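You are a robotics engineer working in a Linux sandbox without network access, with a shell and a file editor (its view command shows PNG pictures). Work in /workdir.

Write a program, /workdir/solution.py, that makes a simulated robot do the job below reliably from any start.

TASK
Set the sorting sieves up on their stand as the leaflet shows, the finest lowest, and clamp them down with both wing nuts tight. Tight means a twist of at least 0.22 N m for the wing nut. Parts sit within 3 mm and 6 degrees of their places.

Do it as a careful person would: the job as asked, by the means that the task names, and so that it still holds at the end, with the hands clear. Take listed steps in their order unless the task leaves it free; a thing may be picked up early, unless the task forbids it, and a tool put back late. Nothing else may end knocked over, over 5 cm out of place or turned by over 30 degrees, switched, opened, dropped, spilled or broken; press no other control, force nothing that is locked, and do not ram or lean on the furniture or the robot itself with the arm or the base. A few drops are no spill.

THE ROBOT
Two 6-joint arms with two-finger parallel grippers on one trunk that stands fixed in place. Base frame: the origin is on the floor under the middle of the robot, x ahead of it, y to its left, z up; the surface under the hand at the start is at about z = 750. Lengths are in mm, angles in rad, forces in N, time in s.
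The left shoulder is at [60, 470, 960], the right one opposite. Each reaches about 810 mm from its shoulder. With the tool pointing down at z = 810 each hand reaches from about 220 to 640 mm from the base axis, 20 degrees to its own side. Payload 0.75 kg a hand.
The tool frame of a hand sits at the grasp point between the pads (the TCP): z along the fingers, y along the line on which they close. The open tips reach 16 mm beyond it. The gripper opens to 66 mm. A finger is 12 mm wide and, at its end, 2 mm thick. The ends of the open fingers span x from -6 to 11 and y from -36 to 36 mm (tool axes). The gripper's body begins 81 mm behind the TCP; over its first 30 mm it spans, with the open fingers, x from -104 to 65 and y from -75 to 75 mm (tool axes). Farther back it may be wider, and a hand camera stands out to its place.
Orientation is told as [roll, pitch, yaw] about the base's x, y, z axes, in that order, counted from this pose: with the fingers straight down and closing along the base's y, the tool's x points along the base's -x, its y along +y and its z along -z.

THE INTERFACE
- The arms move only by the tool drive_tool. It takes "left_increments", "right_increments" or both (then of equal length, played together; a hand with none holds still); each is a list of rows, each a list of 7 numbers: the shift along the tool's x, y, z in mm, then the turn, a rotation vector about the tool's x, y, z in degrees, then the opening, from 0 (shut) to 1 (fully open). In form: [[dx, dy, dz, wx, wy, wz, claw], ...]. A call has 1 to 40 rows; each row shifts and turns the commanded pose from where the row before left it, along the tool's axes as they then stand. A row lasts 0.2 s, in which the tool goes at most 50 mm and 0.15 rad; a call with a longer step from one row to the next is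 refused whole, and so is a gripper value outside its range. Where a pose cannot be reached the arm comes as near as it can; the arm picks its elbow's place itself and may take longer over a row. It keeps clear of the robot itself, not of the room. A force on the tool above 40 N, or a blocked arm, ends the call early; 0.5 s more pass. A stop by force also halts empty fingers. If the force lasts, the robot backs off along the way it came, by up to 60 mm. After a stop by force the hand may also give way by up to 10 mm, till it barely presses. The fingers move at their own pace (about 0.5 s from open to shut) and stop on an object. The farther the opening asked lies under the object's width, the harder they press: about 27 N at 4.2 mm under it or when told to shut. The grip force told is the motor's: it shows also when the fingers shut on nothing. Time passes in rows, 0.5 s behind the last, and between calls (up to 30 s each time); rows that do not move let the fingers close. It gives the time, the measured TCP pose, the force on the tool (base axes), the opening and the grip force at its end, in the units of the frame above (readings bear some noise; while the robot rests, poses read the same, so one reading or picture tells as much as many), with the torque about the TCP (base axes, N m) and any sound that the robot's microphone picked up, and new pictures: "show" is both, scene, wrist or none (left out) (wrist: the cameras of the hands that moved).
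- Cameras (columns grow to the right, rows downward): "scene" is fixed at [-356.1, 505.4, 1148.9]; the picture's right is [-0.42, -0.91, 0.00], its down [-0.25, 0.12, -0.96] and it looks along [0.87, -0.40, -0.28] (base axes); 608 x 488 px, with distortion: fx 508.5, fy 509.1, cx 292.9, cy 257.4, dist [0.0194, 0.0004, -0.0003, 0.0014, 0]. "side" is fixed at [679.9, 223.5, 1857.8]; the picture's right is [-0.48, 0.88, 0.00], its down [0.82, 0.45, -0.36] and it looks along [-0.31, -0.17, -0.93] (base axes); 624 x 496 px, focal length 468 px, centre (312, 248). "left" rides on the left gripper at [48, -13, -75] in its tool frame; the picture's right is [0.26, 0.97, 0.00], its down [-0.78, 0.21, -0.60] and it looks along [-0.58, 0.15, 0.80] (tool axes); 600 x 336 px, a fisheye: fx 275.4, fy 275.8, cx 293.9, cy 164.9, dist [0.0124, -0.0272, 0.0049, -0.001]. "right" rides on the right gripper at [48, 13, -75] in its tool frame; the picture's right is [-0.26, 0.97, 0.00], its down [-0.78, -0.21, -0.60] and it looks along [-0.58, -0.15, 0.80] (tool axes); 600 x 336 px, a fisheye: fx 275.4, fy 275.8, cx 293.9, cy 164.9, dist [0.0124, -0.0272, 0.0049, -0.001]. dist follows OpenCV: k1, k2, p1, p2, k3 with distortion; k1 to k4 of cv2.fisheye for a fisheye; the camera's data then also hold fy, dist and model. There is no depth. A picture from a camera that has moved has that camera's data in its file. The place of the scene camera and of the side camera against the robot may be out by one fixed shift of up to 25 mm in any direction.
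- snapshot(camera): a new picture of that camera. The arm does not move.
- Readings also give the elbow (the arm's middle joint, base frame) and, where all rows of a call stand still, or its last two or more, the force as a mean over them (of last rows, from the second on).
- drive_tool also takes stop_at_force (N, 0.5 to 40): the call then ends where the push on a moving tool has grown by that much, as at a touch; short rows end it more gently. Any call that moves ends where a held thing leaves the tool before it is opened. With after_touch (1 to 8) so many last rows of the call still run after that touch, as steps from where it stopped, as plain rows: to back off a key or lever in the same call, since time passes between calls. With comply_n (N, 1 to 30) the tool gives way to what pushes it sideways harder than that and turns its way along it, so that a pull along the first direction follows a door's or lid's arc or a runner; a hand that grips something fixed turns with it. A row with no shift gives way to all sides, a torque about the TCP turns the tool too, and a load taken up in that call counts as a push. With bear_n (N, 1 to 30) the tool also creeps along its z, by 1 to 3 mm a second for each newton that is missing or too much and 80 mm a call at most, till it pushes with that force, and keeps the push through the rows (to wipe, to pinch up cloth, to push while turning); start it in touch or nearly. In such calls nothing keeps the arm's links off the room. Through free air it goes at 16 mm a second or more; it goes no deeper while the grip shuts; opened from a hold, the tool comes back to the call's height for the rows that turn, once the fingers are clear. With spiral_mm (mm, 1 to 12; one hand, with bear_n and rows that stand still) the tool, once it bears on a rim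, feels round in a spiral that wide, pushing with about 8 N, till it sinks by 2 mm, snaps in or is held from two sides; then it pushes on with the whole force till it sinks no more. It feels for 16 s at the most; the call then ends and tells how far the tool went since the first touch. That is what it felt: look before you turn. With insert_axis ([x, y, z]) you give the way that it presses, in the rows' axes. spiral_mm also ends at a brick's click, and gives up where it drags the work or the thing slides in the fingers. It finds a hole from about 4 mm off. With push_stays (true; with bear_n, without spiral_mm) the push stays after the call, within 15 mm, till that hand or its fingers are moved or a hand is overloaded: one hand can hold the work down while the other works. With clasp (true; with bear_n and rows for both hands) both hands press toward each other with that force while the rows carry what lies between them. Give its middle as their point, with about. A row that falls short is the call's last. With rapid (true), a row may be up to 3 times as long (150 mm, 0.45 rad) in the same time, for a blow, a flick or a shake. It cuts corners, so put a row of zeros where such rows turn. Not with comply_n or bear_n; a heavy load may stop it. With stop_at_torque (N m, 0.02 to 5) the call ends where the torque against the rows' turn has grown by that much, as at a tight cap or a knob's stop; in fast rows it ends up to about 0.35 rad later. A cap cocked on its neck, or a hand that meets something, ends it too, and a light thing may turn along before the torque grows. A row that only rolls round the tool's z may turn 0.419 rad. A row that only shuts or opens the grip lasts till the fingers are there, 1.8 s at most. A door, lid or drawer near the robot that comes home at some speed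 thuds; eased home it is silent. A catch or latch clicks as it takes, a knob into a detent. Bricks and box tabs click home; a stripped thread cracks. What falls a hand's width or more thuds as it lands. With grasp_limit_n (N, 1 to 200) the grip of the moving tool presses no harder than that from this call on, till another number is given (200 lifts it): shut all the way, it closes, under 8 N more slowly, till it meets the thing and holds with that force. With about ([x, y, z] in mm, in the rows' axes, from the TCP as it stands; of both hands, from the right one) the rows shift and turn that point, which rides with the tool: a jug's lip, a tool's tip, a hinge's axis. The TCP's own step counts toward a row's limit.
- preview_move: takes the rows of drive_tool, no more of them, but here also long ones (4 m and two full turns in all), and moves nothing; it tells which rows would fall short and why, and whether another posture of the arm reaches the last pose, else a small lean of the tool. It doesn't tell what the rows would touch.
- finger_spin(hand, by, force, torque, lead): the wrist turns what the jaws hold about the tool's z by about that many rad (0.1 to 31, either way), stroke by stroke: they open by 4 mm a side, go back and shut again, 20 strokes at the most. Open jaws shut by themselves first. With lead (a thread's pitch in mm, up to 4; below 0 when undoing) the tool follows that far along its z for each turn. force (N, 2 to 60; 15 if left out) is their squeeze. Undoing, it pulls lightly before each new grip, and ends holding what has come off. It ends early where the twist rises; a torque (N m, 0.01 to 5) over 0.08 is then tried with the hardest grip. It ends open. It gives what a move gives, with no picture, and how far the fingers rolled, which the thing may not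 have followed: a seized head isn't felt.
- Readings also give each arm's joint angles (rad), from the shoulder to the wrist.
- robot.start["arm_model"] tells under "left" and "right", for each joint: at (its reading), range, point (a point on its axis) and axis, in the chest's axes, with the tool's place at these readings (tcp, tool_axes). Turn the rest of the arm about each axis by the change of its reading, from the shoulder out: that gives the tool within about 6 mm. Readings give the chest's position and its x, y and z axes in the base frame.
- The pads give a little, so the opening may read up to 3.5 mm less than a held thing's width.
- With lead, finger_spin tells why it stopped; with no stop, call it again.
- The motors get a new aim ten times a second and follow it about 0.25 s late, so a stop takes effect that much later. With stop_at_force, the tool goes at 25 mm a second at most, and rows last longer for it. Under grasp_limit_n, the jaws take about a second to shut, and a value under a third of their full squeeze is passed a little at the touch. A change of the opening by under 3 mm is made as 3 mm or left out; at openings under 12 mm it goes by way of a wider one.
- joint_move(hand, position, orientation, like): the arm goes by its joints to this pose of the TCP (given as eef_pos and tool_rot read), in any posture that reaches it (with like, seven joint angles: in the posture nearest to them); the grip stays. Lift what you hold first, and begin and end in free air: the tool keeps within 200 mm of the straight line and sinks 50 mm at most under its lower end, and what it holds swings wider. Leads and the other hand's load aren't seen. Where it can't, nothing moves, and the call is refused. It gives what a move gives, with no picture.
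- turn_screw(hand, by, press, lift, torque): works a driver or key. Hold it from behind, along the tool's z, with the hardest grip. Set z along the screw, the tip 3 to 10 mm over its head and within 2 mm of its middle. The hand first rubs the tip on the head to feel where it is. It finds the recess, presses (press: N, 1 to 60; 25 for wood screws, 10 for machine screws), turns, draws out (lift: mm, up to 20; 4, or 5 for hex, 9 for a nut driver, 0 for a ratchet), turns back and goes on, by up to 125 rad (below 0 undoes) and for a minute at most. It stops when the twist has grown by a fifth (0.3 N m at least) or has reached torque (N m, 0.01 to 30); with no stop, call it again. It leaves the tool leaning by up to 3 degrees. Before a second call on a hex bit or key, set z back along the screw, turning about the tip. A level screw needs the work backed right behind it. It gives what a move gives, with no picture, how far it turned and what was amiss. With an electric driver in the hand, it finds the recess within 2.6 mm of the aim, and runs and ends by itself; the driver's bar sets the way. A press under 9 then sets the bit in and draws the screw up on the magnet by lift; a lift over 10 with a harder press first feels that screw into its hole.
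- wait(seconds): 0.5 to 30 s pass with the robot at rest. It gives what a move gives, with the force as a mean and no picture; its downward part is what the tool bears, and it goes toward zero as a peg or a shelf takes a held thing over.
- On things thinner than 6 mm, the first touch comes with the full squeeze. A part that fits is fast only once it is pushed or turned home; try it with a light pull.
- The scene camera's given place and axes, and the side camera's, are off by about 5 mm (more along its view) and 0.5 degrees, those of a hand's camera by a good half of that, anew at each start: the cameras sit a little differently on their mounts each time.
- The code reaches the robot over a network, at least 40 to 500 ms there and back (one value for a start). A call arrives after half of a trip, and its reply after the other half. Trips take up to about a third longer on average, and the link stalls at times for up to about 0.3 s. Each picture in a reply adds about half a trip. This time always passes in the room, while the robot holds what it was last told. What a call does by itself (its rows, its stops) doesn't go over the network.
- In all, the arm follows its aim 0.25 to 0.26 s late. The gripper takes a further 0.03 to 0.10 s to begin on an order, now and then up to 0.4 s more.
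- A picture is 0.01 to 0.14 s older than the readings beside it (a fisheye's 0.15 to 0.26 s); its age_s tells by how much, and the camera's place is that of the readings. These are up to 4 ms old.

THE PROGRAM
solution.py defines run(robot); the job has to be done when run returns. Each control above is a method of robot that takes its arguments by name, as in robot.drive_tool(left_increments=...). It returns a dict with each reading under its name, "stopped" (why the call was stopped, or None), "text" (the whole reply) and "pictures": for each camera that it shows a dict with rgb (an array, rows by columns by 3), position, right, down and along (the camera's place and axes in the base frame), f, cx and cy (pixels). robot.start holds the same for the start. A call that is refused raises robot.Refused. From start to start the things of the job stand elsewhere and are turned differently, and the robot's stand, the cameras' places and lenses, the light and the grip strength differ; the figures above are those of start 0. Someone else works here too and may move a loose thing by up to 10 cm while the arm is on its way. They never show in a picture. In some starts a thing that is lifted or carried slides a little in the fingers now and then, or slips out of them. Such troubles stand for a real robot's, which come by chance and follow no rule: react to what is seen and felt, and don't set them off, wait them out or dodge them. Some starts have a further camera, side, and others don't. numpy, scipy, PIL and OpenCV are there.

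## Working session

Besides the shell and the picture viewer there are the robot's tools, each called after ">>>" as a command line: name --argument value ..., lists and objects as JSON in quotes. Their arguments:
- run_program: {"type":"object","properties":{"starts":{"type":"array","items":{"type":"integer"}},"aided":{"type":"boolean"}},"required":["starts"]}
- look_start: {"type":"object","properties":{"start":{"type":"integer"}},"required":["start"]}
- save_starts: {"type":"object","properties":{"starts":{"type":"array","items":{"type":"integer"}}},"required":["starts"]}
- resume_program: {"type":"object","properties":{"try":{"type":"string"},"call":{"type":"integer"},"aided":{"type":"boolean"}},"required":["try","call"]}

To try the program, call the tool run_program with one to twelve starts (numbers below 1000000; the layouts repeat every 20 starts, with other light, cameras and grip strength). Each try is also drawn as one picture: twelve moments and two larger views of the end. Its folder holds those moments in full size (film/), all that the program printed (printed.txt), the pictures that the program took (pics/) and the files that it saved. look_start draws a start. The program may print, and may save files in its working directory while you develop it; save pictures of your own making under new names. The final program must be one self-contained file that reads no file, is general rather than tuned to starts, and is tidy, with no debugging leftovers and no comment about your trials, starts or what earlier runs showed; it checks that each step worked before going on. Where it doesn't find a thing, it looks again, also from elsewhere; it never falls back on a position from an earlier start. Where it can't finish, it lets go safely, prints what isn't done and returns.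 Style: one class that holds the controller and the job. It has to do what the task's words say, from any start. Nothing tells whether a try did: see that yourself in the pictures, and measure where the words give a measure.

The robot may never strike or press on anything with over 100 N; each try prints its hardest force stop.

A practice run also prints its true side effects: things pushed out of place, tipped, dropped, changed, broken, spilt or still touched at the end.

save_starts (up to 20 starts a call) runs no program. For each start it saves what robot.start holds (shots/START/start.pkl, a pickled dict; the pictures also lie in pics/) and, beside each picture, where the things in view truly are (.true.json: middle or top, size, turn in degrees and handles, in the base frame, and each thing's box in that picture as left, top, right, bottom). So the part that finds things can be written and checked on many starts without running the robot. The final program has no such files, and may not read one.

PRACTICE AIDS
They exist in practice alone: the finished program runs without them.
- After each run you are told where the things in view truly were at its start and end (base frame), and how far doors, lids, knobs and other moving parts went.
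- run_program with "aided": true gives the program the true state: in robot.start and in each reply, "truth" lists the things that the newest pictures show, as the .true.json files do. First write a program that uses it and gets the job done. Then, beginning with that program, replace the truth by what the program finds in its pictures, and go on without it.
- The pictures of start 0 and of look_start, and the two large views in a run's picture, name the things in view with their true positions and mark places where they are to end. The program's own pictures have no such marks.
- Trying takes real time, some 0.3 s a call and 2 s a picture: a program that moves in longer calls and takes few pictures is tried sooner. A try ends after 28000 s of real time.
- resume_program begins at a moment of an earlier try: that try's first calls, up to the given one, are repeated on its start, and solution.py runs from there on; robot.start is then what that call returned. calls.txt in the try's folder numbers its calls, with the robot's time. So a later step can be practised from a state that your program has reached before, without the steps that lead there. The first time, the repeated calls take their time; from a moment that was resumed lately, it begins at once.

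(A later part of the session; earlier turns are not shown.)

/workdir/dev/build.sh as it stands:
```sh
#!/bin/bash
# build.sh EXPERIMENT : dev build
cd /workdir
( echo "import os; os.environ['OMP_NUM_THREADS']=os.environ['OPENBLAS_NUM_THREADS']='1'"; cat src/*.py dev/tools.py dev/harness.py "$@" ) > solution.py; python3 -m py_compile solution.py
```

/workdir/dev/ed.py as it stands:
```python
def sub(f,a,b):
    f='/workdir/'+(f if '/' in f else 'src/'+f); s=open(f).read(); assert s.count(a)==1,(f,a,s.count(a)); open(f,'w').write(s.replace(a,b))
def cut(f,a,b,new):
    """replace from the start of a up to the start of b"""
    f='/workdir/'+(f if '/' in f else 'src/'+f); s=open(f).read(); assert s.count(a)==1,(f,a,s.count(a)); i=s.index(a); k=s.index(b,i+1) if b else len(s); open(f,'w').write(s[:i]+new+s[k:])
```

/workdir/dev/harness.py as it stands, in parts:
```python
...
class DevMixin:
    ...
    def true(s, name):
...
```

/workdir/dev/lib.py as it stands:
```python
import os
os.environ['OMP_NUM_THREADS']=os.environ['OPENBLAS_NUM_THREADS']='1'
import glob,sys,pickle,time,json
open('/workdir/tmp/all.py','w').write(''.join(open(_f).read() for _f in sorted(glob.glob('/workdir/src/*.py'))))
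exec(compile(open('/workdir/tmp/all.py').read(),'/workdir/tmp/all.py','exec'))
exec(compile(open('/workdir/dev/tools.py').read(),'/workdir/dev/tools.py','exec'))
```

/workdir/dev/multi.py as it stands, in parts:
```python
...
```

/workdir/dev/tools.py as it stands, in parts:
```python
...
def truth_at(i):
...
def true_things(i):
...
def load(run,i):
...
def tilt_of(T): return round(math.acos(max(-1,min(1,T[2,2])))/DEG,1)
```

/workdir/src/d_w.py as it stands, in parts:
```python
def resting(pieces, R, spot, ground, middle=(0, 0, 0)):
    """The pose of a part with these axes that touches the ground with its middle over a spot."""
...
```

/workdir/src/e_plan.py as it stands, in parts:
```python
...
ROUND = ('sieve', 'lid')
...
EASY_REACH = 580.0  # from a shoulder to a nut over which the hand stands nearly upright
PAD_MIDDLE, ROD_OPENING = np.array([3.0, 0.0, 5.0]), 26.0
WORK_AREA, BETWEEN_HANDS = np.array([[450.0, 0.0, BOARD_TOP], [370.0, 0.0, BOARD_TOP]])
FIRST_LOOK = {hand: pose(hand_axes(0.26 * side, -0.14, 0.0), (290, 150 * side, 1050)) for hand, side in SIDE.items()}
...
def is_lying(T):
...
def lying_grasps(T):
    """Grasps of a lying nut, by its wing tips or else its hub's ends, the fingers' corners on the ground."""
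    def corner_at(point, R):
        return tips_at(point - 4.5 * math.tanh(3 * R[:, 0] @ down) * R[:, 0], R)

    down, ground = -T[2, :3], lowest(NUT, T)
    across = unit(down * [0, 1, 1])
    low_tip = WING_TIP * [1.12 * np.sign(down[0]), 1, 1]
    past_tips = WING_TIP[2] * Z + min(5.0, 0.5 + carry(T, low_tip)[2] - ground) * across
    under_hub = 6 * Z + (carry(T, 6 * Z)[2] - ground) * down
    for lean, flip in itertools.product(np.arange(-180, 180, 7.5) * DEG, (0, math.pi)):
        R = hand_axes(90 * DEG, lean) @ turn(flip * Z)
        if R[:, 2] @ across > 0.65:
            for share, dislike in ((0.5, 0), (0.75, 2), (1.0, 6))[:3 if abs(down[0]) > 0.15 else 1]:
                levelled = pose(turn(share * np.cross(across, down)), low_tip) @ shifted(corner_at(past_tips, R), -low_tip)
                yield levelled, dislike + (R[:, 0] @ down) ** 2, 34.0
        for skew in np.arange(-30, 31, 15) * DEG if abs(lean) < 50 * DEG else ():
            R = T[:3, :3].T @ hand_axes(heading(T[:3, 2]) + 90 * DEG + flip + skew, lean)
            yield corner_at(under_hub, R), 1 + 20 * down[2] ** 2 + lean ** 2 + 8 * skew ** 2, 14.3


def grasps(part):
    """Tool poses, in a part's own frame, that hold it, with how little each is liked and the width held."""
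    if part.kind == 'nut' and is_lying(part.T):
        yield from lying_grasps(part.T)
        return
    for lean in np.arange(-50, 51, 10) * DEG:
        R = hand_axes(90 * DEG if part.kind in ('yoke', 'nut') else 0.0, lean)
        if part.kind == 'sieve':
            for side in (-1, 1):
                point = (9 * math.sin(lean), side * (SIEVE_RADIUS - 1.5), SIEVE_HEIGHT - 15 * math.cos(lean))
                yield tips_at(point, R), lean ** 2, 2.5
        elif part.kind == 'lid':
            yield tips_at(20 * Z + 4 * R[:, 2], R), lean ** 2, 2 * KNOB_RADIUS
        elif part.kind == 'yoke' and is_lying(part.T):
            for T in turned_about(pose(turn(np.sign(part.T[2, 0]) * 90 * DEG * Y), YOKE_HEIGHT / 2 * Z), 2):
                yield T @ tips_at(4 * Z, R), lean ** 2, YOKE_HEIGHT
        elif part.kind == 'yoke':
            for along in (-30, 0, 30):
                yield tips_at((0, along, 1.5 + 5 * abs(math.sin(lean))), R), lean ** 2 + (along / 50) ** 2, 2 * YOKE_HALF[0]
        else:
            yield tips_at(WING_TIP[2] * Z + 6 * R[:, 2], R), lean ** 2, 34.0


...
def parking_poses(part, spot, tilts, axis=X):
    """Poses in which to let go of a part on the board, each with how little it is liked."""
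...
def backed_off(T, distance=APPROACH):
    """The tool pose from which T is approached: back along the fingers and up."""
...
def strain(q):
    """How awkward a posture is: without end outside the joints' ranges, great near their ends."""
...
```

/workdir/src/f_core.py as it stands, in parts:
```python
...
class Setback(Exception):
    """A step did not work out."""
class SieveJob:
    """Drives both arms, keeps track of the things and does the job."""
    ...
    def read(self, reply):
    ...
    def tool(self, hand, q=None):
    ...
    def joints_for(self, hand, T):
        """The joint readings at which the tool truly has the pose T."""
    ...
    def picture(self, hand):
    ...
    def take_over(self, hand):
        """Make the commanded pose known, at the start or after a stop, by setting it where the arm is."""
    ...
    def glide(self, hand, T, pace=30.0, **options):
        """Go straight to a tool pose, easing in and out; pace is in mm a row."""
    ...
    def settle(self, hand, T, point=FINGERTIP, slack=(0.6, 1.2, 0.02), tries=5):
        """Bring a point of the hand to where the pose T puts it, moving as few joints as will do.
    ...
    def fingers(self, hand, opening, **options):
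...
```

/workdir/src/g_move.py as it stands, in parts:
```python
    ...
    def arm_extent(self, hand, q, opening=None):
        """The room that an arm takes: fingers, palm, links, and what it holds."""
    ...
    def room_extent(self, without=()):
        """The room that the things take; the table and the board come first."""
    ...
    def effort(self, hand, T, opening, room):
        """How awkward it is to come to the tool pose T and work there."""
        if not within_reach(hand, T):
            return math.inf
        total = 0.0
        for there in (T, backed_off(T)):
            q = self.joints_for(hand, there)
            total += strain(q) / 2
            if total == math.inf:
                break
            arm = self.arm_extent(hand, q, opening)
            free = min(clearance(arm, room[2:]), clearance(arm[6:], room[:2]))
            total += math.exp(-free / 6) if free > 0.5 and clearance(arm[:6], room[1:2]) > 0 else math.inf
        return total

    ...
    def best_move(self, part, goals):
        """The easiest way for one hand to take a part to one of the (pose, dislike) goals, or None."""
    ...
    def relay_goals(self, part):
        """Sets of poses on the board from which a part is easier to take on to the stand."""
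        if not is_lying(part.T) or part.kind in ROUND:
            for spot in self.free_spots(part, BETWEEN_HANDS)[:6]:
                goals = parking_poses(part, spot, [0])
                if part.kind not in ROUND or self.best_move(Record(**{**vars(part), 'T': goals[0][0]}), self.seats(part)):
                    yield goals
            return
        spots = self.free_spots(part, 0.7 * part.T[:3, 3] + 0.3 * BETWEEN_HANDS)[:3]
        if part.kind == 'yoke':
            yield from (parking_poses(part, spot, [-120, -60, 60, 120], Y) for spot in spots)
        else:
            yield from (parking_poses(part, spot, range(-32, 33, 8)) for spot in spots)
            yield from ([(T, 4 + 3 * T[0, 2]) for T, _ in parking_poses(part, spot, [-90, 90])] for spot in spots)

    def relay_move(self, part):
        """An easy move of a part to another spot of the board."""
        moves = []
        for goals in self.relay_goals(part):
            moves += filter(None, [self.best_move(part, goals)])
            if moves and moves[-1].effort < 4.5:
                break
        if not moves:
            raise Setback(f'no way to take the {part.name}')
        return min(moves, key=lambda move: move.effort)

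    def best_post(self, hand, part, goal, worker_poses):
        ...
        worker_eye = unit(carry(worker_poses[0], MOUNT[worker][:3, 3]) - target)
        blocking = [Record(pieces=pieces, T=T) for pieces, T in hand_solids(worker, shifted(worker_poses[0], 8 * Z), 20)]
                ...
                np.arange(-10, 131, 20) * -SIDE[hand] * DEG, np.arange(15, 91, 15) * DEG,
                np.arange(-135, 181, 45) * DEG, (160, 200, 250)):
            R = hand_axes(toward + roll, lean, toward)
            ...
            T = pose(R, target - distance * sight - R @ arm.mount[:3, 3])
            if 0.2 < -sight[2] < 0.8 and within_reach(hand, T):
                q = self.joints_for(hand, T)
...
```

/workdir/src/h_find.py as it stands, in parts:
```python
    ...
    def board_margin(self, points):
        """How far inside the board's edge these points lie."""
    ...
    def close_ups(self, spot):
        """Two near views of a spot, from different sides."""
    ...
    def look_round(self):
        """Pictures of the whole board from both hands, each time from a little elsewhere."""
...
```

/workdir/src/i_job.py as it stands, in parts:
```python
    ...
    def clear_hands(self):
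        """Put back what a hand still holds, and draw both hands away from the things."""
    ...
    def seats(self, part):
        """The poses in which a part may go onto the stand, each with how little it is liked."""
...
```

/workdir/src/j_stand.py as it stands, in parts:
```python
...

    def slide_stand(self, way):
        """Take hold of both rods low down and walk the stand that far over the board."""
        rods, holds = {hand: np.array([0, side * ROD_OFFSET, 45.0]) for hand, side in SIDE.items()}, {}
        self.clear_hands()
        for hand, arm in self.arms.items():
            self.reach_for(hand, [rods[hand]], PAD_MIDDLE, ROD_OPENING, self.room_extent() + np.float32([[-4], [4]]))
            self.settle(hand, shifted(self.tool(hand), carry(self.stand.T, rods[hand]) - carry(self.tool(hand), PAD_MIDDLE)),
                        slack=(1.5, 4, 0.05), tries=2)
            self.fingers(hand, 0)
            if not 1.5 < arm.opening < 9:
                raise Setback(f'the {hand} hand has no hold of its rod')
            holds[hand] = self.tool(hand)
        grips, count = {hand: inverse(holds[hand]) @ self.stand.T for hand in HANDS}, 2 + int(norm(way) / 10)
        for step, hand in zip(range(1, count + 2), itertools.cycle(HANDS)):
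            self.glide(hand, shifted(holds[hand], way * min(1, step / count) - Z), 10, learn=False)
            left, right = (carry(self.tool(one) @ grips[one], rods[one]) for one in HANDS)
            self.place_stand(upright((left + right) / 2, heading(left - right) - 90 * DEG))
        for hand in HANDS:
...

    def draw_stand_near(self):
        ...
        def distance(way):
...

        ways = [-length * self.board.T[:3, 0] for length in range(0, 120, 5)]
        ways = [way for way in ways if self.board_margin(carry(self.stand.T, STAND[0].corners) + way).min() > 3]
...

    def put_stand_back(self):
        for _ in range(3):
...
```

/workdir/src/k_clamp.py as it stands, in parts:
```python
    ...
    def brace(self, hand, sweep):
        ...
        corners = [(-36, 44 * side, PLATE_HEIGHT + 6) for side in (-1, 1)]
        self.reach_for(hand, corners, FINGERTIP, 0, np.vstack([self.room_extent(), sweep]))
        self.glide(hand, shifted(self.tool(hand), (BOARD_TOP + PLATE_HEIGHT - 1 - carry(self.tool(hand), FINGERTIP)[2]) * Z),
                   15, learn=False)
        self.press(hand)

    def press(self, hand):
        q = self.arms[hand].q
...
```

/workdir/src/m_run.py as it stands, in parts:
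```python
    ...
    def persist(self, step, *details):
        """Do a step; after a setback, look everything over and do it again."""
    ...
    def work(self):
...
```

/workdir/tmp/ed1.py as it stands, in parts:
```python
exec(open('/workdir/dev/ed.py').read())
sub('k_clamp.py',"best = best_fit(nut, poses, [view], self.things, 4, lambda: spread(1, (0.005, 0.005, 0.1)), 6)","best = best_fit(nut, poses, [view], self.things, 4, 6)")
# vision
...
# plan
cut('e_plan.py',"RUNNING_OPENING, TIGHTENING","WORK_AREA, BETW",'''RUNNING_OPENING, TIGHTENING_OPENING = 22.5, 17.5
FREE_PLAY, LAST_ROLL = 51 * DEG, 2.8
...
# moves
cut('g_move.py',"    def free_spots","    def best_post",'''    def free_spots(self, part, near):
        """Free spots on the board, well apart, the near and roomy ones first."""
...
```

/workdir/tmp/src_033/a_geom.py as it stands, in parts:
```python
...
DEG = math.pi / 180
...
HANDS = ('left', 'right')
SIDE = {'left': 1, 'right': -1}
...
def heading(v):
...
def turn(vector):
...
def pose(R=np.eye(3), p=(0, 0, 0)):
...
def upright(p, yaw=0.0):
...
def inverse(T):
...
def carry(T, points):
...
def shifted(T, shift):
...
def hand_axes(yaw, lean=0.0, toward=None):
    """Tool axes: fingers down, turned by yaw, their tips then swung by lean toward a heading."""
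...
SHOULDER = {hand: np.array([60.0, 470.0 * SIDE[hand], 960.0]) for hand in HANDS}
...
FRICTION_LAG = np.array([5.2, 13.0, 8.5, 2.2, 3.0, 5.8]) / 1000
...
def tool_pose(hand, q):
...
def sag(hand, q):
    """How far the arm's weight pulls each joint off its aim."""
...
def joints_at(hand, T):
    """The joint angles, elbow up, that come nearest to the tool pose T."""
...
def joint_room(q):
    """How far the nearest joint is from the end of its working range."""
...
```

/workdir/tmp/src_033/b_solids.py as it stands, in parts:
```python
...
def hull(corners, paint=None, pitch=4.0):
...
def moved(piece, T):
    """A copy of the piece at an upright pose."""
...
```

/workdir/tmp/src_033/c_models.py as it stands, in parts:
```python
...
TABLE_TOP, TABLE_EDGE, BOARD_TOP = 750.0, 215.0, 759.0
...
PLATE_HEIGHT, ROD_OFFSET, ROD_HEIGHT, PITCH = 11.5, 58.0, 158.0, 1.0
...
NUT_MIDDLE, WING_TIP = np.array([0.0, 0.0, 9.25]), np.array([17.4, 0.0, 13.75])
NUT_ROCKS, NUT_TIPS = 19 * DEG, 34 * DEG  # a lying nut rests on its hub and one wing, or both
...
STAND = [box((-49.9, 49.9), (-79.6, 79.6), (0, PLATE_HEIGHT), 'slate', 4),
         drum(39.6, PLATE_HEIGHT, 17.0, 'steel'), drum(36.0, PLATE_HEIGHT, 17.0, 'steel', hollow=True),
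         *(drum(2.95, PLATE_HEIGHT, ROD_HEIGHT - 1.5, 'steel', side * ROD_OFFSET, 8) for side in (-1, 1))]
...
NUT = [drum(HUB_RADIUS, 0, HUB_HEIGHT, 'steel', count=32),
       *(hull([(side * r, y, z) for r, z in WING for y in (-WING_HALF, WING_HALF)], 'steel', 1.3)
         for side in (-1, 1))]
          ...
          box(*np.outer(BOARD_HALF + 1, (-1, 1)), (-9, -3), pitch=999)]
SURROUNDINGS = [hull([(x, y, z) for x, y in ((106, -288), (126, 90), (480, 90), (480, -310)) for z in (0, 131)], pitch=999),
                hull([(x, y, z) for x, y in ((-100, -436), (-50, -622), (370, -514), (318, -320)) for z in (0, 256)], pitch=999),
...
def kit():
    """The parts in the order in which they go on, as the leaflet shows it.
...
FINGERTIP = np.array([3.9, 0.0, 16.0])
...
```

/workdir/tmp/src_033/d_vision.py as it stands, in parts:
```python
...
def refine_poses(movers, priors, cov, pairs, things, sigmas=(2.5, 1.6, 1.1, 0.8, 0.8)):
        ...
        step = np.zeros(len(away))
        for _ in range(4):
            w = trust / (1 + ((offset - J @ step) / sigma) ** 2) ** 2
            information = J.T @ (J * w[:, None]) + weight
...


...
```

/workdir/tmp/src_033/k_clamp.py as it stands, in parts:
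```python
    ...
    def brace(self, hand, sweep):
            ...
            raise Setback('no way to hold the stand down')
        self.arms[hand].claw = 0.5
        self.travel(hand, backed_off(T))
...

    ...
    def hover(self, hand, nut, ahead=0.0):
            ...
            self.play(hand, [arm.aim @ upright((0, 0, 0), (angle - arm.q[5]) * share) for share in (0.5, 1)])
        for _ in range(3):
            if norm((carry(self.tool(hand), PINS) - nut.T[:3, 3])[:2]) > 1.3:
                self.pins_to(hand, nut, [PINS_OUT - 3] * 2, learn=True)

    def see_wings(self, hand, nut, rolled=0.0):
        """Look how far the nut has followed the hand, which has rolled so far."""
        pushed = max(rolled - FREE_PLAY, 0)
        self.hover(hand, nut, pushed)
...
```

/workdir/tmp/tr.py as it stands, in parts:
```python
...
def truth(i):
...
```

```bash
cd /workdir; cat > dev/fake.py <<'E'
# offline dry run with perfect kinematics and no vision: python3 dev/fake.py "[layouts]" [clamp]
exec(open('/workdir/dev/lib.py').read())
class Fake:
    class Refused(Exception): pass
    def __init__(s,i):
        s.start=pickle.load(open(f'/workdir/shots/{i}/start.pkl','rb')); s.r=dict(s.start); s.cmd={}; s.t=0; s.n=0; s.width=lambda h:0
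    def show(s,h,claw=None):
        q=joints_at(h,s.cmd[h]); T=tool_pose(h,q+sag(h,q)); s.n+=1
        s.r[h+'_eef_pos']=T[:3,3]; s.r[h+'_tool_rot']=Rotation.from_matrix(T[:3,:3]@hand_axes(0.)).as_euler('xyz'); s.r['stopped']=None; s.r['t']=s.t
        if claw is not None: s.r[h+'_grip_width']=claw*66 if claw>0 else s.width(h)
        return dict(s.r)
    def joint_move(s,hand,position,orientation):
        s.cmd[hand]=pose(Rotation.from_euler('xyz',orientation).as_matrix()@hand_axes(0.),position); return s.show(hand)
    def drive_tool(s,left_increments=None,right_increments=None,stop_at_torque=None,grasp_limit_n=None):
        h,rows=('left',left_increments) if left_increments else ('right',right_increments)
        for r in rows: s.cmd[h]=s.cmd[h]@pose(turn(np.array(r[3:6])*DEG),r[:3])
        s.t+=.2*len(rows)+.8; return s.show(h,rows[-1][6])
    def snapshot(s,camera): s.t+=1.5; return s.start
FRICTION_LAG*=0
OK=lambda T:Record(T=T,share=.9,count=200,cov=np.eye(6)*1e-6)
def fit_pose(m,*a): return OK(m.T)
def refine_poses(*a): pass
def agreement(*a): return .9,200
class Dry(SieveJob):
    def locate(s,v,drift=0): v.fit=OK(v.T); return v
    def first_survey(s):
        for h in HANDS: s.take_over(h); s.glide(h,FIRST_LOOK[h]); s.picture(h)
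        T=true_things(s.i); s.board.T,s.stand.T=T[0].T,T[1].T; s.things=[s.board,s.stand]; rng=np.random.default_rng(s.i+SEED)
        for p in s.loose:
            t=next(t for t in T if t.name==p.name); T.remove(t) if False else setattr(t,'name','used'); p.T=t.T; s.things.append(p)
            if p.kind=='nut' and t.truth['tilt']>30:
                t=t.truth; p.T=resting(NUT,turn((t['yaw']*DEG+rng.integers(2)*math.pi)*Z)@turn(90*DEG*X)@turn(rng.choice([-1,1])*NUT_ROCKS*Z),t['centre'],759 if t['centre'][2]>762 else 750,NUT_MIDDLE)
        s.look_round()
    def survey(s): s.look_round()
    def seek_nut(s,nut): s.close_ups(carry(nut.T,NUT_MIDDLE))
    def find_nut(s,nut,*a):
        if not is_lying(nut.T): nut.T=upright(np.r_[nut.T[:2,3],759],heading(nut.T[:3,0]))
        return True
    def pick(s,p,m): print(f' {p.name[:2]}{p.name.split()[1][0]}:{m.hand[0]}{m.effort:.1f}',end=''); super().pick(p,m)
    def see_wings(s,hand,nut):
        global best_fit
        yaw=heading(nut.T[:3,0])-nut.pushed; best_fit=lambda n,*a:OK(upright(n.T[:3,3],yaw)); super().see_wings(hand,nut); s.nut=nut
    def torque(s,h): return .1+max(0,(s.nut.turned+s.nut.pushed)/math.tau-6)*3
    def turning_posture(s,nut):
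        h,q=super().turning_posture(nut); print(f' T{h[0]}{180-tilt_of(s.tool(h,q)):.0f}/{q[2]:.2f}',end=''); return h,q
    def slide_stand(s,way): super().slide_stand(way); print(' slid',way[:2].round(),end='')
    def reach_for(s,h,spots,*a):
        s.rod=len(spots)==1; super().reach_for(h,spots,*a); print(f' r{180-tilt_of(s.tool(h)):.0f}',end='')
SEED=int(os.environ.get('SEED',0))
for i in eval(sys.argv[1]):
    r=Fake(i); j=Dry(r); j.i=i; j.rod=None; t0=time.time(); print(i,end=':')
    r.width=lambda h: j.arms[h].width if j.rod is None else 5.5*j.rod
    j.work(); print('   ',r.n,'calls',round(r.t),'s; cpu',round(time.time()-t0),flush=True)
E
(python3 dev/fake.py "[1,4,5,7,8,12,13,14,16,17]" > tmp/f1.txt 2>&1 & python3 dev/fake.py "[0,2,3,6,9,10,11,15,18,19]" > tmp/f2.txt 2>&1; wait); cat tmp/f1.txt tmp/f2.txt | sed 's/Done: the sieves.*/ DONE/' | cut -c1-260
```

```text
1: cap:r0.5 cap:l1.3 fis:l1.1Setback: no place to watch from for the right hand.
Setback: no place to watch from for the right hand.
Setback: no place to watch from for the right hand.
Setback: no place to watch from for the right hand.
Setback: no place to watch from for the right hand.
Setback: no place to watch from for the right hand.
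Not done, as the same step has failed six times: the medium sieve is not on the stand, the coarse sieve is not on the stand, the sieve lid is not on the stand, the clamp yoke is not on the stand, the wing nut is not on the stand, the wing nut is not on the sta
    108 calls 496 s; cpu 10
4: cap:r2.0 fis:l1.3 mes:l1.4 cos:l0.9 sil:l1.1 cly:l2.1 win:l1.2 win:l0.8 win:r2.6 win:r1.2 r44Setback: no way for the right hand to hold the stand.
 r44Setback: no way for the right hand to hold the stand.
 r44Setback: no way for the right hand to hold the stand.
 r44Setback: no way for the right hand to hold the stand.
 r44Setback: no way for the right hand to hold the stand.
 r44Setback: no way for the right hand to hold the stand.
Not done, as the same step has failed six times: the clamp is not tight.
    281 calls 1092 s; cpu 13
5: cap:r0.7 fis:r1.1 mes:r0.4 cos:l1.0 sil:l1.2 cly:r1.5 win:l3.6 win:l2.5 win:l0.8 win:l0.7 win:r1.8 win:r0.4 r44Setback: no way for the right hand to hold the stand.
 r44Setback: no way for the right hand to hold the stand.
 r44Setback: no way for the right hand to hold the stand.
 r44Setback: no way for the right hand to hold the stand.
 r44Setback: no way for the right hand to hold the stand.
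 r44Setback: no way for the right hand to hold the stand.
Not done, as the same step has failed six times: the clamp is not tight.
    306 calls 1171 s; cpu 23
7: cap:r1.1 fis:r1.3 mes:r0.5 cos:l1.2 sil:l1.4 cly:r1.5 win:r1.1 win:r0.8 win:r3.0 win:r0.8 win:r0.9 r52Setback: no way for the right hand to hold the stand.
 r52Setback: no way for the right hand to hold the stand.
 r52Setback: no way for the right hand to hold the stand.
 r52Setback: no way for the right hand to hold the stand.
 r52Setback: no way for the right hand to hold the stand.
 r52Setback: no way for the right hand to hold the stand.
Not done, as the same step has failed six times: the clamp is not tight.
    296 calls 1142 s; cpu 18
8: cap:r1.7 fis:l1.7 mes:r1.1 cos:l1.3 sil:l1.4 cly:r2.3 win:r2.5 win:r0.8 win:r1.3 win:r1.5 r52 r60Setback: the right arm does not reach that far.
 r44 r44 slid [-50.  -0.] Tl16/0.89 r36 Tr13/0.98 r36 Tl16/0.91 r28 Tr13/1.00 r36 r44 r44 slid [105.  -0.] DONE
    547 calls 1566 s; cpu 18
12: cap:r1.1 fis:l1.1 mes:r0.6 cos:l0.7 sil:l0.9 cly:r1.5 win:r2.6 win:r1.2 win:r0.8 win:r1.7 win:r0.9 Tl17/0.87 r36 Tr13/0.98 r36 Tl17/0.89 r36 Tr13/1.00 r36 DONE
    472 calls 1391 s; cpu 21
13: cap:r0.7 fis:r0.3 mes:r0.3 cos:l1.1 sil:l1.3 cly:r1.3 win:r1.6 win:r2.5 win:r0.5 Tr10/1.07 r52 Tr4/1.42 r36 Tr10/1.09 r52 Tr4/1.43 r36 DONE
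    444 calls 1332 s; cpu 16
14: cap:r2.2 fis:l1.2 mes:r1.5 cos:l0.9 sil:l1.1 cly:r0.6 cly:r3.5Setback: the right arm does not reach that far.
 cly:r3.3Setback: the right arm does not reach that far.
 cly:r3.1Setback: the right arm does not reach that far.
 cly:r3.1Setback: the right arm does not reach that far.
 cly:r3.0Setback: the right arm does not reach that far.
 cly:r3.0Setback: the right arm does not reach that far.
Not done, as the same step has failed six times: the clamp yoke is not on the stand, the wing nut is not on the stand, the wing nut is not on the stand, the clamp is not tight.
    227 calls 889 s; cpu 16
16: cap:r1.1 fis:r1.4 mes:r0.6 cos:r0.6 sil:r2.7 cly:r1.6 win:r0.5 win:r0.6 win:r0.9Setback: no way for the left hand to hold the stand.
Setback: no way for the left hand to hold the stand.
Setback: no way for the left hand to hold the stand.
Setback: no way for the left hand to hold the stand.
Setback: no way for the left hand to hold the stand.
Setback: no way for the left hand to hold the stand.
Not done, as the same step has failed six times: the clamp is not tight.
    226 calls 961 s; cpu 11
17: cap:r0.8 fis:r1.2 mes:r0.4 cos:l1.0 sil:l1.2 cly:r1.5Setback: no way to take the wing nut.
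Setback: no way to take the wing nut.
Setback: no way to take the wing nut.
Setback: no way to take the wing nut.
Setback: no way to take the wing nut.
Setback: no way to take the wing nut.
Not done, as the same step has failed six times: the wing nut is not on the stand, the wing nut is not on the stand, the clamp is not tight.
    180 calls 809 s; cpu 16
0: cap:r1.1 fis:l1.2 mes:r0.5 cos:l0.7 sil:l0.9 cly:r1.5 win:r2.8 win:r0.8 win:r0.5 win:r2.0 win:r0.8 Tl17/0.87 r36 Tr13/0.98 r36 Tl17/0.89 r36 Tr13/1.00 r36 DONE
    469 calls 1377 s; cpu 19
2: cap:r1.1 fis:l1.1 mes:r0.6 cos:l0.7 sil:l0.9 cly:r1.6 win:r4.0 win:r1.3 win:r0.5 win:r1.7 win:r0.8 Tl17/0.87 r36 Tr13/0.98 r36 Tl17/0.89 r36 Tr13/1.00 r36 DONE
    469 calls 1384 s; cpu 18
3: cap:r1.5 fis:l1.2 mes:l1.0 cos:l0.7 sil:l0.8 cly:l1.8 win:r1.2 win:r0.8 win:l2.3 win:l0.7 r44Setback: no way for the right hand to hold the stand.
 r44Setback: no way for the right hand to hold the stand.
 r44Setback: no way for the right hand to hold the stand.
 r44Setback: no way for the right hand to hold the stand.
 r44Setback: no way for the right hand to hold the stand.
 r44Setback: no way for the right hand to hold the stand.
Not done, as the same step has failed six times: the clamp is not tight.
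    279 calls 1081 s; cpu 15
6: cap:r1.1 fis:r1.2 mes:r0.5 cos:l1.2 sil:l1.4 cly:r1.5 win:r1.5 win:r0.9 win:r0.5 win:r0.7 win:r0.8 r52Setback: no way for the right hand to hold the stand.
 r52Setback: no way for the right hand to hold the stand.
 r52Setback: no way for the right hand to hold the stand.
 r52Setback: no way for the right hand to hold the stand.
 r52Setback: no way for the right hand to hold the stand.
 r52Setback: no way for the right hand to hold the stand.
Not done, as the same step has failed six times: the clamp is not tight.
    294 calls 1133 s; cpu 24
9: cap:r1.1 fis:l1.2 mes:r0.5 cos:l0.7 sil:l0.9 cly:r1.5 win:l1.4 win:l0.9 win:r1.0 win:r0.4 Tr13/0.98 r44 Tl17/0.87 r28 Tr13/1.00 r28 Tl17/0.89 r36 DONE
    451 calls 1365 s; cpu 17
10: cap:r1.6 fis:l1.2 mes:r1.1 cos:l0.6 sil:l0.9 cly:l1.6 win:l1.1 win:l0.6 win:r0.8 win:r0.7 r44Setback: no way for the right hand to hold the stand.
 r44Setback: no way for the right hand to hold the stand.
 r44Setback: no way for the right hand to hold the stand.
 r44Setback: no way for the right hand to hold the stand.
 r44Setback: no way for the right hand to hold the stand.
 r44Setback: no way for the right hand to hold the stand.
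Not done, as the same step has failed six times: the clamp is not tight.
    285 calls 1139 s; cpu 14
11: cap:r1.1 fis:l1.1 mes:r0.5 cos:l0.7 sil:l0.9 cly:r1.5 win:l1.4 win:l0.6 win:r0.6 win:r0.5 Tr13/0.98 r36 Tl17/0.87 r28 Tr13/1.00 r36 Tl17/0.89 r36 DONE
    465 calls 1379 s; cpu 16
15: cap:r1.1 fis:l1.1 mes:r0.6 cos:l0.7 sil:l0.9 cly:r1.5 win:r3.0 win:r1.2 win:r0.5 win:r0.9 win:r0.8 Tl17/0.87 r36 Tr13/0.98 r36 Tl17/0.89 r36 Tr13/1.00 r36 DONE
    474 calls 1420 s; cpu 20
18: cap:r1.1 fis:l1.1 mes:r0.5 cos:l0.7 sil:l0.9 cly:r1.7 win:r1.2 win:r1.0 win:r0.7 win:r0.8 Tl17/0.87 r36 Tr13/0.98 r36 Tl17/0.89 r36 Tr13/1.00 r36 DONE
    456 calls 1387 s; cpu 16
19: cap:r1.1 fis:l1.2 mes:r0.5 cos:l0.7 sil:l0.9 cly:r1.5 win:r1.1 win:r0.9 win:r0.8 Tl17/0.87 r36 Tr13/0.98 r36 Tl17/0.89 r36 Tr13/1.00 r36 DONE
    445 calls 1352 s; cpu 16
```

```bash
cd /workdir; cat > tmp/ed2.py <<'E'
exec(open('/workdir/dev/ed.py').read())
cut('j_stand.py',"    def reach_for","        self.arms[hand].claw = 0.5",'''    def easiest_hold(self, hand, spots, point, opening, room, way=0):
        """The best tool pose, on the stand's axes, with a point of the hand at one of the spots, or None.

        The hand must be able to go that way from there."""
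        options = []
        for spot, swing, lean in itertools.product(carry(self.stand.T, spots), np.arange(-40, 41, 10) * DEG,
                                                   np.arange(20, 61, 4) * DEG):
            R = hand_axes(heading(spot - SHOULDER[hand]) + swing, lean)
            T = pose(R, spot - R @ point)
            effort = self.effort(hand, T, opening, room) + strain(self.joints_for(hand, shifted(T, way)))
            options.append((effort + lean ** 2 + swing ** 2, T))
        effort, T = min(options, key=lambda option: option[0])
        return inverse(self.stand.T) @ T if effort < math.inf else None

    def reach_for(self, hand, hold, opening):
        """Bring a hand to a pose on the stand's axes."""
        if hold is None:
            raise Setback(f'no way for the {hand} hand to hold the stand')
''')
cut('j_stand.py',"    def slide_stand","        grips, count",'''    def slide_stand(self, way):
        """Take hold of both rods low down and walk the stand that way over the board, as far as the arms allow."""
        rods = {hand: np.array([0, side * ROD_OFFSET, 50.0]) for hand, side in SIDE.items()}
        self.clear_hands()
        for way in (way, 0.7 * way, 0.4 * way):
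            holds = {hand: self.easiest_hold(hand, [rods[hand]], PAD_MIDDLE, ROD_OPENING, self.room_extent(), way)
                     for hand in HANDS}
            if all(hold is not None for hold in holds.values()):
                break
        for hand, arm in self.arms.items():
            self.reach_for(hand, holds[hand], ROD_OPENING)
            self.settle(hand, self.stand.T @ holds[hand], slack=(1.5, 4, 0.05), tries=2)
            self.fingers(hand, 0)
            if not 1.5 < arm.opening < 9:
                raise Setback(f'the {hand} hand has no hold of its rod')
            holds[hand] = self.tool(hand)
''')
cut('j_stand.py',"        ways = [-length","    def put_stand_back",'''        for _ in range(3):
            ways = [-length * self.board.T[:3, 0] for length in range(0, 120, 5)]
            ways = [way for way in ways if self.board_margin(carry(self.stand.T, STAND[0].corners) + way).min() > 3]
            if ways and distance(0) > max(EASY_REACH + 25, distance(ways[-1]) + 15):
                self.slide_stand(next((way for way in ways if distance(way) < EASY_REACH), ways[-1]))

''')
sub('j_stand.py',"for _ in range(3):\n            way = carry","for _ in range(4):\n            way = carry")
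sub('k_clamp.py',"self.reach_for(hand, corners, FINGERTIP, 0, np.vstack([self.room_extent(), sweep]))\n","hold = self.easiest_hold(hand, corners, FINGERTIP, 0, np.vstack([self.room_extent(), sweep]))\n        self.reach_for(hand, hold, 0)\n")
cut('k_clamp.py',"        self.glide(hand, shifted(self.tool(hand), (BOARD_TOP","        self.press(hand)\n\n    def press","        self.glide(hand, shifted(self.stand.T @ hold, -7 * Z), 15, learn=False)\n")
sub('e_plan.py',"np.array([3.0, 0.0, 5.0]), 26.0","np.array([3.0, 0.0, 7.0]), 22.0")
sub('e_plan.py',"for along in (-30, 0, 30):","for along in (-45, -30, 0, 30, 45):")
sub('g_move.py',"(160, 200, 250)):","(160, 200, 250, 310)):")
sub('g_move.py',"if 0.2 < -sight[2] < 0.8 and","if 0.12 < -sight[2] < 0.8 and")
sub('g_move.py','''        total = 0.0
        for there in (T, backed_off(T)):''','''        total = 0.0 if joint_room(self.joints_for(hand, shifted(T, 35 * Z))) > 0 else math.inf
        for there in (T, backed_off(T)):''')
sub('g_move.py','''                goals = parking_poses(part, spot, [0])
                if part.kind not in ROUND or self.best_move(Record(**{**vars(part), 'T': goals[0][0]}), self.seats(part)):
                    yield goals
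''','''                poses = [T for T, _ in parking_poses(part, spot, [0])]
                onward = [self.best_move(Record(**{**vars(part), 'T': T}), self.seats(part))
                          for T in poses[:1 if part.kind in ROUND else len(poses) // 2]]
                yield [(T, move.effort) for T, move in zip(poses, itertools.cycle(onward)) if move]
''')
sub('g_move.py',"for goals in self.relay_goals(part):","for goals in filter(None, self.relay_goals(part)):")
sub('dev/fake.py',"""    def reach_for(s,h,spots,*a):
        s.rod=len(spots)==1; super().reach_for(h,spots,*a)""","""    def persist(s,step,*a):
        try: step(*a)
        except Setback: print(' AT',[f.name for f in traceback.extract_tb(sys.exc_info()[2])][1:]); raise
    def reach_for(s,h,hold,o):
        s.rod=o>0; super().reach_for(h,hold,o)""")
E
python3 tmp/ed2.py; cat > dev/dry.sh <<'E'
cd /workdir; (python3 dev/fake.py "${1:-[1,4,5,7,8,12,13,14,16,17]}" > tmp/f1.txt 2>&1 & python3 dev/fake.py "${2:-[0,2,3,6,9,10,11,15,18,19]}" > tmp/f2.txt 2>&1; wait); cat tmp/f1.txt tmp/f2.txt | grep -v calls | sed 's/Done: the sieves.*/ DONE/; s/: the [a-z]* [a-z]* is not on.*//' | cut -c1-260
E
bash dev/dry.sh "[1,4,5,7,8]" "[14,16,17,3,6,10]"
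```

```text
1: cap:r1.8 cap:l1.3 fis:l1.1 mes:l1.6 cos:l0.7 sil:l0.9 cly:l2.1 win:r2.3 win:r1.7 win:r1.0 win:r1.6 win:l1.0 r44 r40 slid [-110.   -0.] Tl7/1.16 r36 Tl18/0.86 r52 Tl6/1.15 r32 Tl18/0.88 r56 r44 r48 slid [110.   0.] DONE
4: cap:r2.0 fis:l1.3 mes:l1.4 cos:l0.9 sil:l1.1 cly:l2.1 win:l1.2 win:l0.8 win:r2.6 win:r1.2 r44 r40 slid [-110.   -0.] Tr17/0.87 r36 Tl11/1.03 r32 Tr17/0.88 r36 Tl11/1.05 r32 r44 r44 slid [110.   0.] DONE
5: cap:r0.7 fis:r1.1 mes:r0.4 cos:l1.0 sil:l1.2 cly:r1.4 win:l3.6 win:l2.5 win:l0.8 win:l0.7 win:r1.8 win:r0.4 r44 r44 slid [-60.  -0.] Tr4/1.20 r36 Tr16/0.91 r52 Tr4/1.21 r36 Tr16/0.93 r52 r40 r44 slid [42. -0.] DONE
7: cap:r1.1 fis:r1.3 mes:r0.5 cos:l1.2 sil:l1.4 cly:r1.5 win:r1.1 win:r0.8 win:r3.0 win:r0.8 win:r0.9 r44 r48 slid [-110.   -0.] Tr17/0.86 r52 Tr6/1.17 r36 Tr17/0.88 r52 Tr6/1.19 r32 r44 r44 slid [77.  0.] DONE
8: cap:r1.7 fis:l1.7 mes:r1.1 cos:l1.3 sil:l1.4 cly:r2.2 win:r2.5 win:r0.8 win:r1.3 win:r1.5 r44 r48 slid [-110.   -0.] Tl16/0.90 r36 Tr12/1.01 r32 Tl16/0.92 r32 Tr12/1.02 r32 r44 r44 slid [110.  -0.] DONE
14: cap:r2.2 fis:l1.2 mes:r1.5 cos:l0.9 sil:l1.1 cly:r3.9 cly:r3.0 win:l3.7 win:l1.4 win:l0.8 win:r2.1 win:r1.0 r44 r40 slid [-110.   -0.] Tr17/0.87 r36 Tl11/1.03 r32 Tr17/0.88 r36 Tl11/1.05 r32 r44 r44 slid [110.  -0.] DONE
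16: cap:r1.1 fis:r1.4 mes:r0.6 cos:r0.6 sil:r2.7 cly:r1.6 win:r0.5 win:r0.6 win:r0.9 r48 r40 slid [-105.   -0.] Tr14/0.95 r52 Tr4/1.22 r36 Tr14/0.97 r52 Tr4/1.23 r32 r52 r44 slid [105.  -0.] DONE
17: cap:r0.8 fis:r1.2 mes:r0.4 cos:l1.0 sil:l1.2 cly:r1.4 AT ['install', '<genexpr>', 'advance', 'relay_move']
Not done, as no way to take the wing nut
3: cap:r1.5 fis:l1.2 mes:l1.0 cos:l0.7 sil:l0.8 cly:l1.7 win:r1.2 win:r0.8 win:l2.3 win:l0.7 r44 r40 slid [-90.  -0.] Tl8/1.10 r36 Tr14/0.94 r36 Tl8/1.12 r32 Tr14/0.96 r36 r40 r44 slid [90.  0.] DONE
6: cap:r1.1 fis:r1.2 mes:r0.5 cos:l1.2 sil:l1.4 cly:r1.5 win:r1.5 win:r0.9 win:r0.5 win:r0.7 win:r0.8 r44 r48 slid [-110.   -0.] Tr17/0.86 r52 Tr6/1.17 r36 Tr17/0.88 r52 Tr6/1.19 r32 r44 r44 slid [77. -0.] DONE
10: cap:r1.6 fis:l1.2 mes:r1.1 cos:l0.6 sil:l0.9 cly:l1.6 win:l1.1 win:l0.6 win:r0.8 win:r0.7 r44 r40 slid [-90.  -0.] Tr14/0.94 r36 Tl8/1.10 r32 Tr14/0.96 r36 Tl8/1.12 r32 r40 r44 slid [90. -0.] DONE
```

```bash
cd /workdir; cat > tmp/a.py <<'E'
exec(open('/workdir/dev/lib.py').read())
# share of lying-nut poses without any grasp, by place (stack built)
i=int(sys.argv[1])
st=pickle.load(open(f'/workdir/shots/{i}/start.pkl','rb'))
j=SieveJob(Record(start=st)); j.things=true_things(i); j.board,j.stand=j.things[:2]; j.things=j.things[:2]
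K=kit()
for p in K[:6]: j.stand.pieces=j.stand.pieces+[moved(x,upright([0,0,p.height])) for x in p.pieces]
p=K[6]; room=j.room_extent()
print('layout',i,'rows x=100..-100, cols y')
ys=(-290,-220,-170,-140,-120,-100,-50,0,50,100,120,140,170,220,290); print('     ',' '.join('%4d'%y for y in ys))
for x in (100,73,40,0,-25,-50,-100):
    row=[]
    for y in ys:
        if abs(y)<95 and x>-15: row.append('   -'); continue
        n=0
        for k,yaw in enumerate(np.arange(0,360,36)*DEG):
            p.T=resting(NUT,turn(yaw*Z)@turn(90*DEG*X)@turn((-1)**k*NUT_ROCKS*Z),carry(j.board.T,(x,y,0)),759,NUT_MIDDLE)
            n+=not any(j.effort(h,p.T@g,42,room)<math.inf for g,_,_ in grasps(p) for h in HANDS)
        row.append('%4d'%n)
    print('%5d'%x,' '.join(row))
E
(python3 tmp/a.py 17 > tmp/f1.txt & python3 tmp/a.py 4 > tmp/f2.txt; wait); cat tmp/f1.txt tmp/f2.txt; ls shots/17/pics
```

```text
layout 17 rows x=100..-100, cols y
      -290 -220 -170 -140 -120 -100  -50    0   50  100  120  140  170  220  290
  100    9   10   10   10   10   10    -    -    -    1    0    0    0    0    0
   73    0    0    0    1    2   10    -    -    -    0    0    0    0    0    0
   40    0    0    0    0    0    4    -    -    -    0    0    0    0    0    0
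    0    0    0    0    0    0    0    -    -    -    0    0    0    0    0    0
  -25    0    0    0    0    0    0    0    0    0    0    0    0    0    0    0
  -50    0    0    0    0    0    0    0    0    0    0    0    0    0    0    0
 -100    0    0    0    0    0    0    0    0    0    0    0    0    0    0    0
layout 4 rows x=100..-100, cols y
      -290 -220 -170 -140 -120 -100  -50    0   50  100  120  140  170  220  290
  100    5   10   10   10   10   10    -    -    -    1    0    0    0    0    0
   73    0    0    0    0    0    9    -    -    -    1    0    0    0    0    0
   40    0    0    0    0    0    4    -    -    -    1    0    0    0    0    0
    0    0    0    0    0    0    0    -    -    -    0    0    0    0    0    0
  -25    0    0    0    0    0    0    0    0    0    0    0    0    0    0    0
  -50    0    0    0    0    0    0    0    0    0    0    0    0    0    0    0
 -100    0    0    0    0    0    0    0    0    0    0    0    0    0    0    0
000_left.json
000_left.png
000_left.true.json
000_right.json
000_right.png
000_right.true.json
000_scene.json
000_scene.png
000_scene.true.json
000_side.json
000_side.png
000_side.true.json
```

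```bash
cd /workdir; python3 - <<'E'
exec(open('/workdir/dev/lib.py').read())
for i in (0,1,4,7,12,17):
    T=truth_at(i); b=np.array([t for t in T if t['name']=='sieve board'][0]['centre'])
    print(i,[(t['name'],(np.array(t['centre'])-b)[:2].tolist(),t['size'],t['yaw']) for t in T if 'box' in t['name'] or 'bin' in t['name'] or 'tub' in t['name']])
print(sorted(set(t['name'] for t in truth_at(17))))
E
python3 - <<'E'
exec(open('/workdir/dev/ed.py').read())
sub('e_plan.py',"for skew in np.arange(-30, 31, 15) * DEG if","for skew in np.arange(-60, 61, 15) * DEG if")
E
bash dev/dry.sh "[17]" "[2]"; python3 dev/multi.py 033 "[(45,3),(45,4),(47,4),(44,8)]" 2 1.3 raw
```

```text
0 []
1 []
4 []
7 []
12 []
17 []
['catch pan', 'clamp yoke', 'coarse sieve', 'cord lock plunger', 'fine sieve', 'medium sieve', 'sieve board', 'sieve lid', 'sieve stand', 'wing nut']
17: cap:r0.8 fis:r1.2 mes:r0.4 cos:l1.0 sil:l1.2 cly:r1.4 AT ['install', '<genexpr>', 'advance', 'relay_move']
Not done, as no way to take the wing nut
2: cap:r1.1 fis:l1.1 mes:r0.6 cos:l0.7 sil:l0.9 cly:r1.6 win:r4.0 win:r1.3 win:r0.5 win:r1.7 win:r0.8 Tl17/0.87 r36 Tr13/0.98 r36 Tl17/0.89 r32 Tr13/1.00 r32 DONE
```

View /workdir/tmp/m.png

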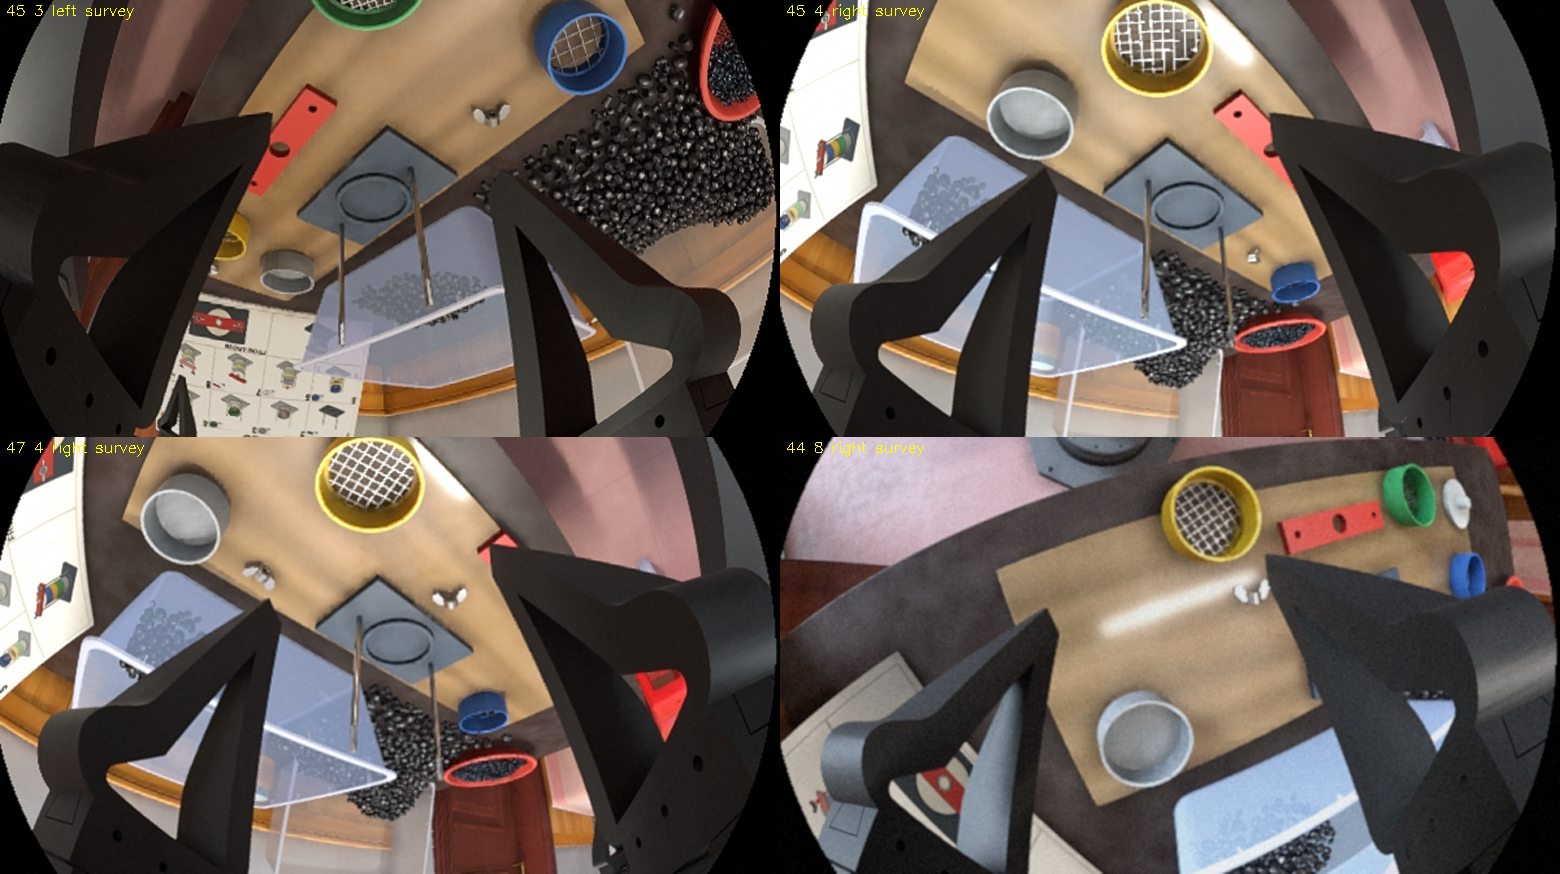

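```bash
cd /workdir; python3 - <<'E'
exec(open('/workdir/dev/ed.py').read())
sub('c_models.py',"hull([(x, y, z) for x, y in ((106, -288), (126, 90), (480, 90), (480, -310)) for z in (0, 131)], pitch=999),","hull([(x - z / 7, y, z) for x, y in ((125, -288), (145, 90), (480, 90), (480, -310)) for z in (0, 131)], pitch=999),")
E
cat > tmp/b.py <<'E'
exec(open('/workdir/dev/lib.py').read())
i=17
st=pickle.load(open(f'/workdir/shots/{i}/start.pkl','rb'))
j=SieveJob(Record(start=st)); T=true_things(i); j.board,j.stand=j.things=T[:2]
K=kit()
for p in K[:6]: j.stand.pieces=j.stand.pieces+[moved(x,upright([0,0,p.height])) for x in p.pieces]
p=K[6]; room=j.room_extent(); t=[t for t in T if t.name=='wing nut'][0].truth; print(t)
for f in (0,1):
  for rock in (-1,1):
    p.T=resting(NUT,turn((t['yaw']*DEG+f*math.pi)*Z)@turn(90*DEG*X)@turn(rock*NUT_ROCKS*Z),t['centre'],759,NUT_MIDDLE); R=[]
    for g,d,w in grasps(p):
        T=p.T@g; o=[]
        for th in (T,backed_off(T)):
            q=j.joints_for('right',th); arm=j.arm_extent('right',q,42)
            c=np.maximum(arm[:,None,0]-room[2:,1],room[2:,0]-arm[:,None,1]).max(2); k=np.unravel_index(c.argmin(),c.shape)
            o+=[joint_room(q),c.min(),k[0],k[1]+2]
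        R.append([w,d,180-tilt_of(T),heading(T[:3,2])/DEG]+o+[j.effort('right',T,42,room)])
    R=np.array(R); R=R[(R[:,4]>-.3)&(R[:,8]>-.3)]; print(f,rock,round(heading(p.T[:3,2])/DEG),len(R),(R[:,-1]<1e9).sum()); print(R[np.argsort(-np.minimum(R[:,5],R[:,9]))[:3]])
im=cv2.imread('/workdir/shots/17/pics/000_right.png'); b=[x['box'] for x in json.load(open('/workdir/shots/17/pics/000_right.true.json'))['things'] if x['name']=='wing nut']; print(b)
E
python3 tmp/b.py
```

```text
{'name': 'wing nut', 'centre': [498.0, -196.0, 766.0], 'size': [35.0, 15.0, 19.0], 'yaw': -68.0, 'tilt': 90, 'foot_top_z': [759.0, 774.0]}
0 -1 -158 302 4
[[34.    6.33 37.5  22.45 -0.14 20.7   0.    7.   -0.13 33.5   6.   22.     inf]
 [34.    6.33 37.5  22.45 -0.14 20.44  3.    7.   -0.13 30.32  4.   22.     inf]
 [34.    6.22 30.   22.6  -0.05 15.08  8.    2.    0.02 15.95  6.   22.     inf]]
0 1 -158 308 9
[[34.    6.33 37.5  21.55 -0.13 22.48  0.    7.   -0.12 33.72  6.   22.     inf]
 [34.    6.33 37.5  21.55 -0.13 21.57  3.    7.   -0.12 30.81  6.   22.     inf]
 [34.    2.33 37.8  15.51 -0.05 20.23  0.    7.   -0.03 31.87  6.   22.     inf]]
1 -1 22 308 7
[[34.    6.33 37.5  21.55 -0.14 18.31  3.    7.   -0.11 22.14  6.   22.     inf]
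 [34.    2.33 37.8  15.51 -0.05 17.12  0.    7.   -0.03 23.27  6.   22.     inf]
 [34.    0.45 45.8  12.46 -0.18 17.1   0.    7.    0.01 36.64  0.    9.     inf]]
1 1 22 303 2
[[34.    2.33 37.8  28.49 -0.23 18.74  8.    2.   -0.2  24.46  6.   22.     inf]
 [34.    6.33 37.5  22.45 -0.15 17.18  3.    7.   -0.12 21.93  6.   22.     inf]
 [34.    6.33 37.5  22.45 -0.14 16.74  7.    2.   -0.13 24.83  6.   22.     inf]]
[[341, 108, 365, 126], [207, 11, 226, 39]]
```

```bash
cd /workdir; for s in 0 1; do SEED=$s bash dev/dry.sh | grep -v DONE; done; rm -rf runs/033_start4[0-9]/v/{2,3,4}??.pkl runs/0[012]*/v runs/03[012]*/v; df -h . | tail -1; dev/build.sh dev/full.py; (nohup sh -c 'while true; do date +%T; top -bn1 | sed -n "1p;8,10p"; sleep 300; done' > tmp/top.txt 2>&1 &)
```

```text
17: cap:r0.8 fis:r1.2 mes:r0.4 cos:l1.0 sil:l1.2 cly:r1.4 AT ['install', '<genexpr>', 'advance', 'relay_move']
Not done, as no way to take the wing nut
14: cap:r2.2 fis:l1.2 mes:r1.5 cos:l0.9 sil:l1.1 cly:r3.9 cly:r3.0 win:l1.1 win:l0.8 AT ['install', '<genexpr>', 'advance', 'relay_move']
Not done, as no way to take the wing nut
/dev/vda        252G   17G   65G  21% /
```

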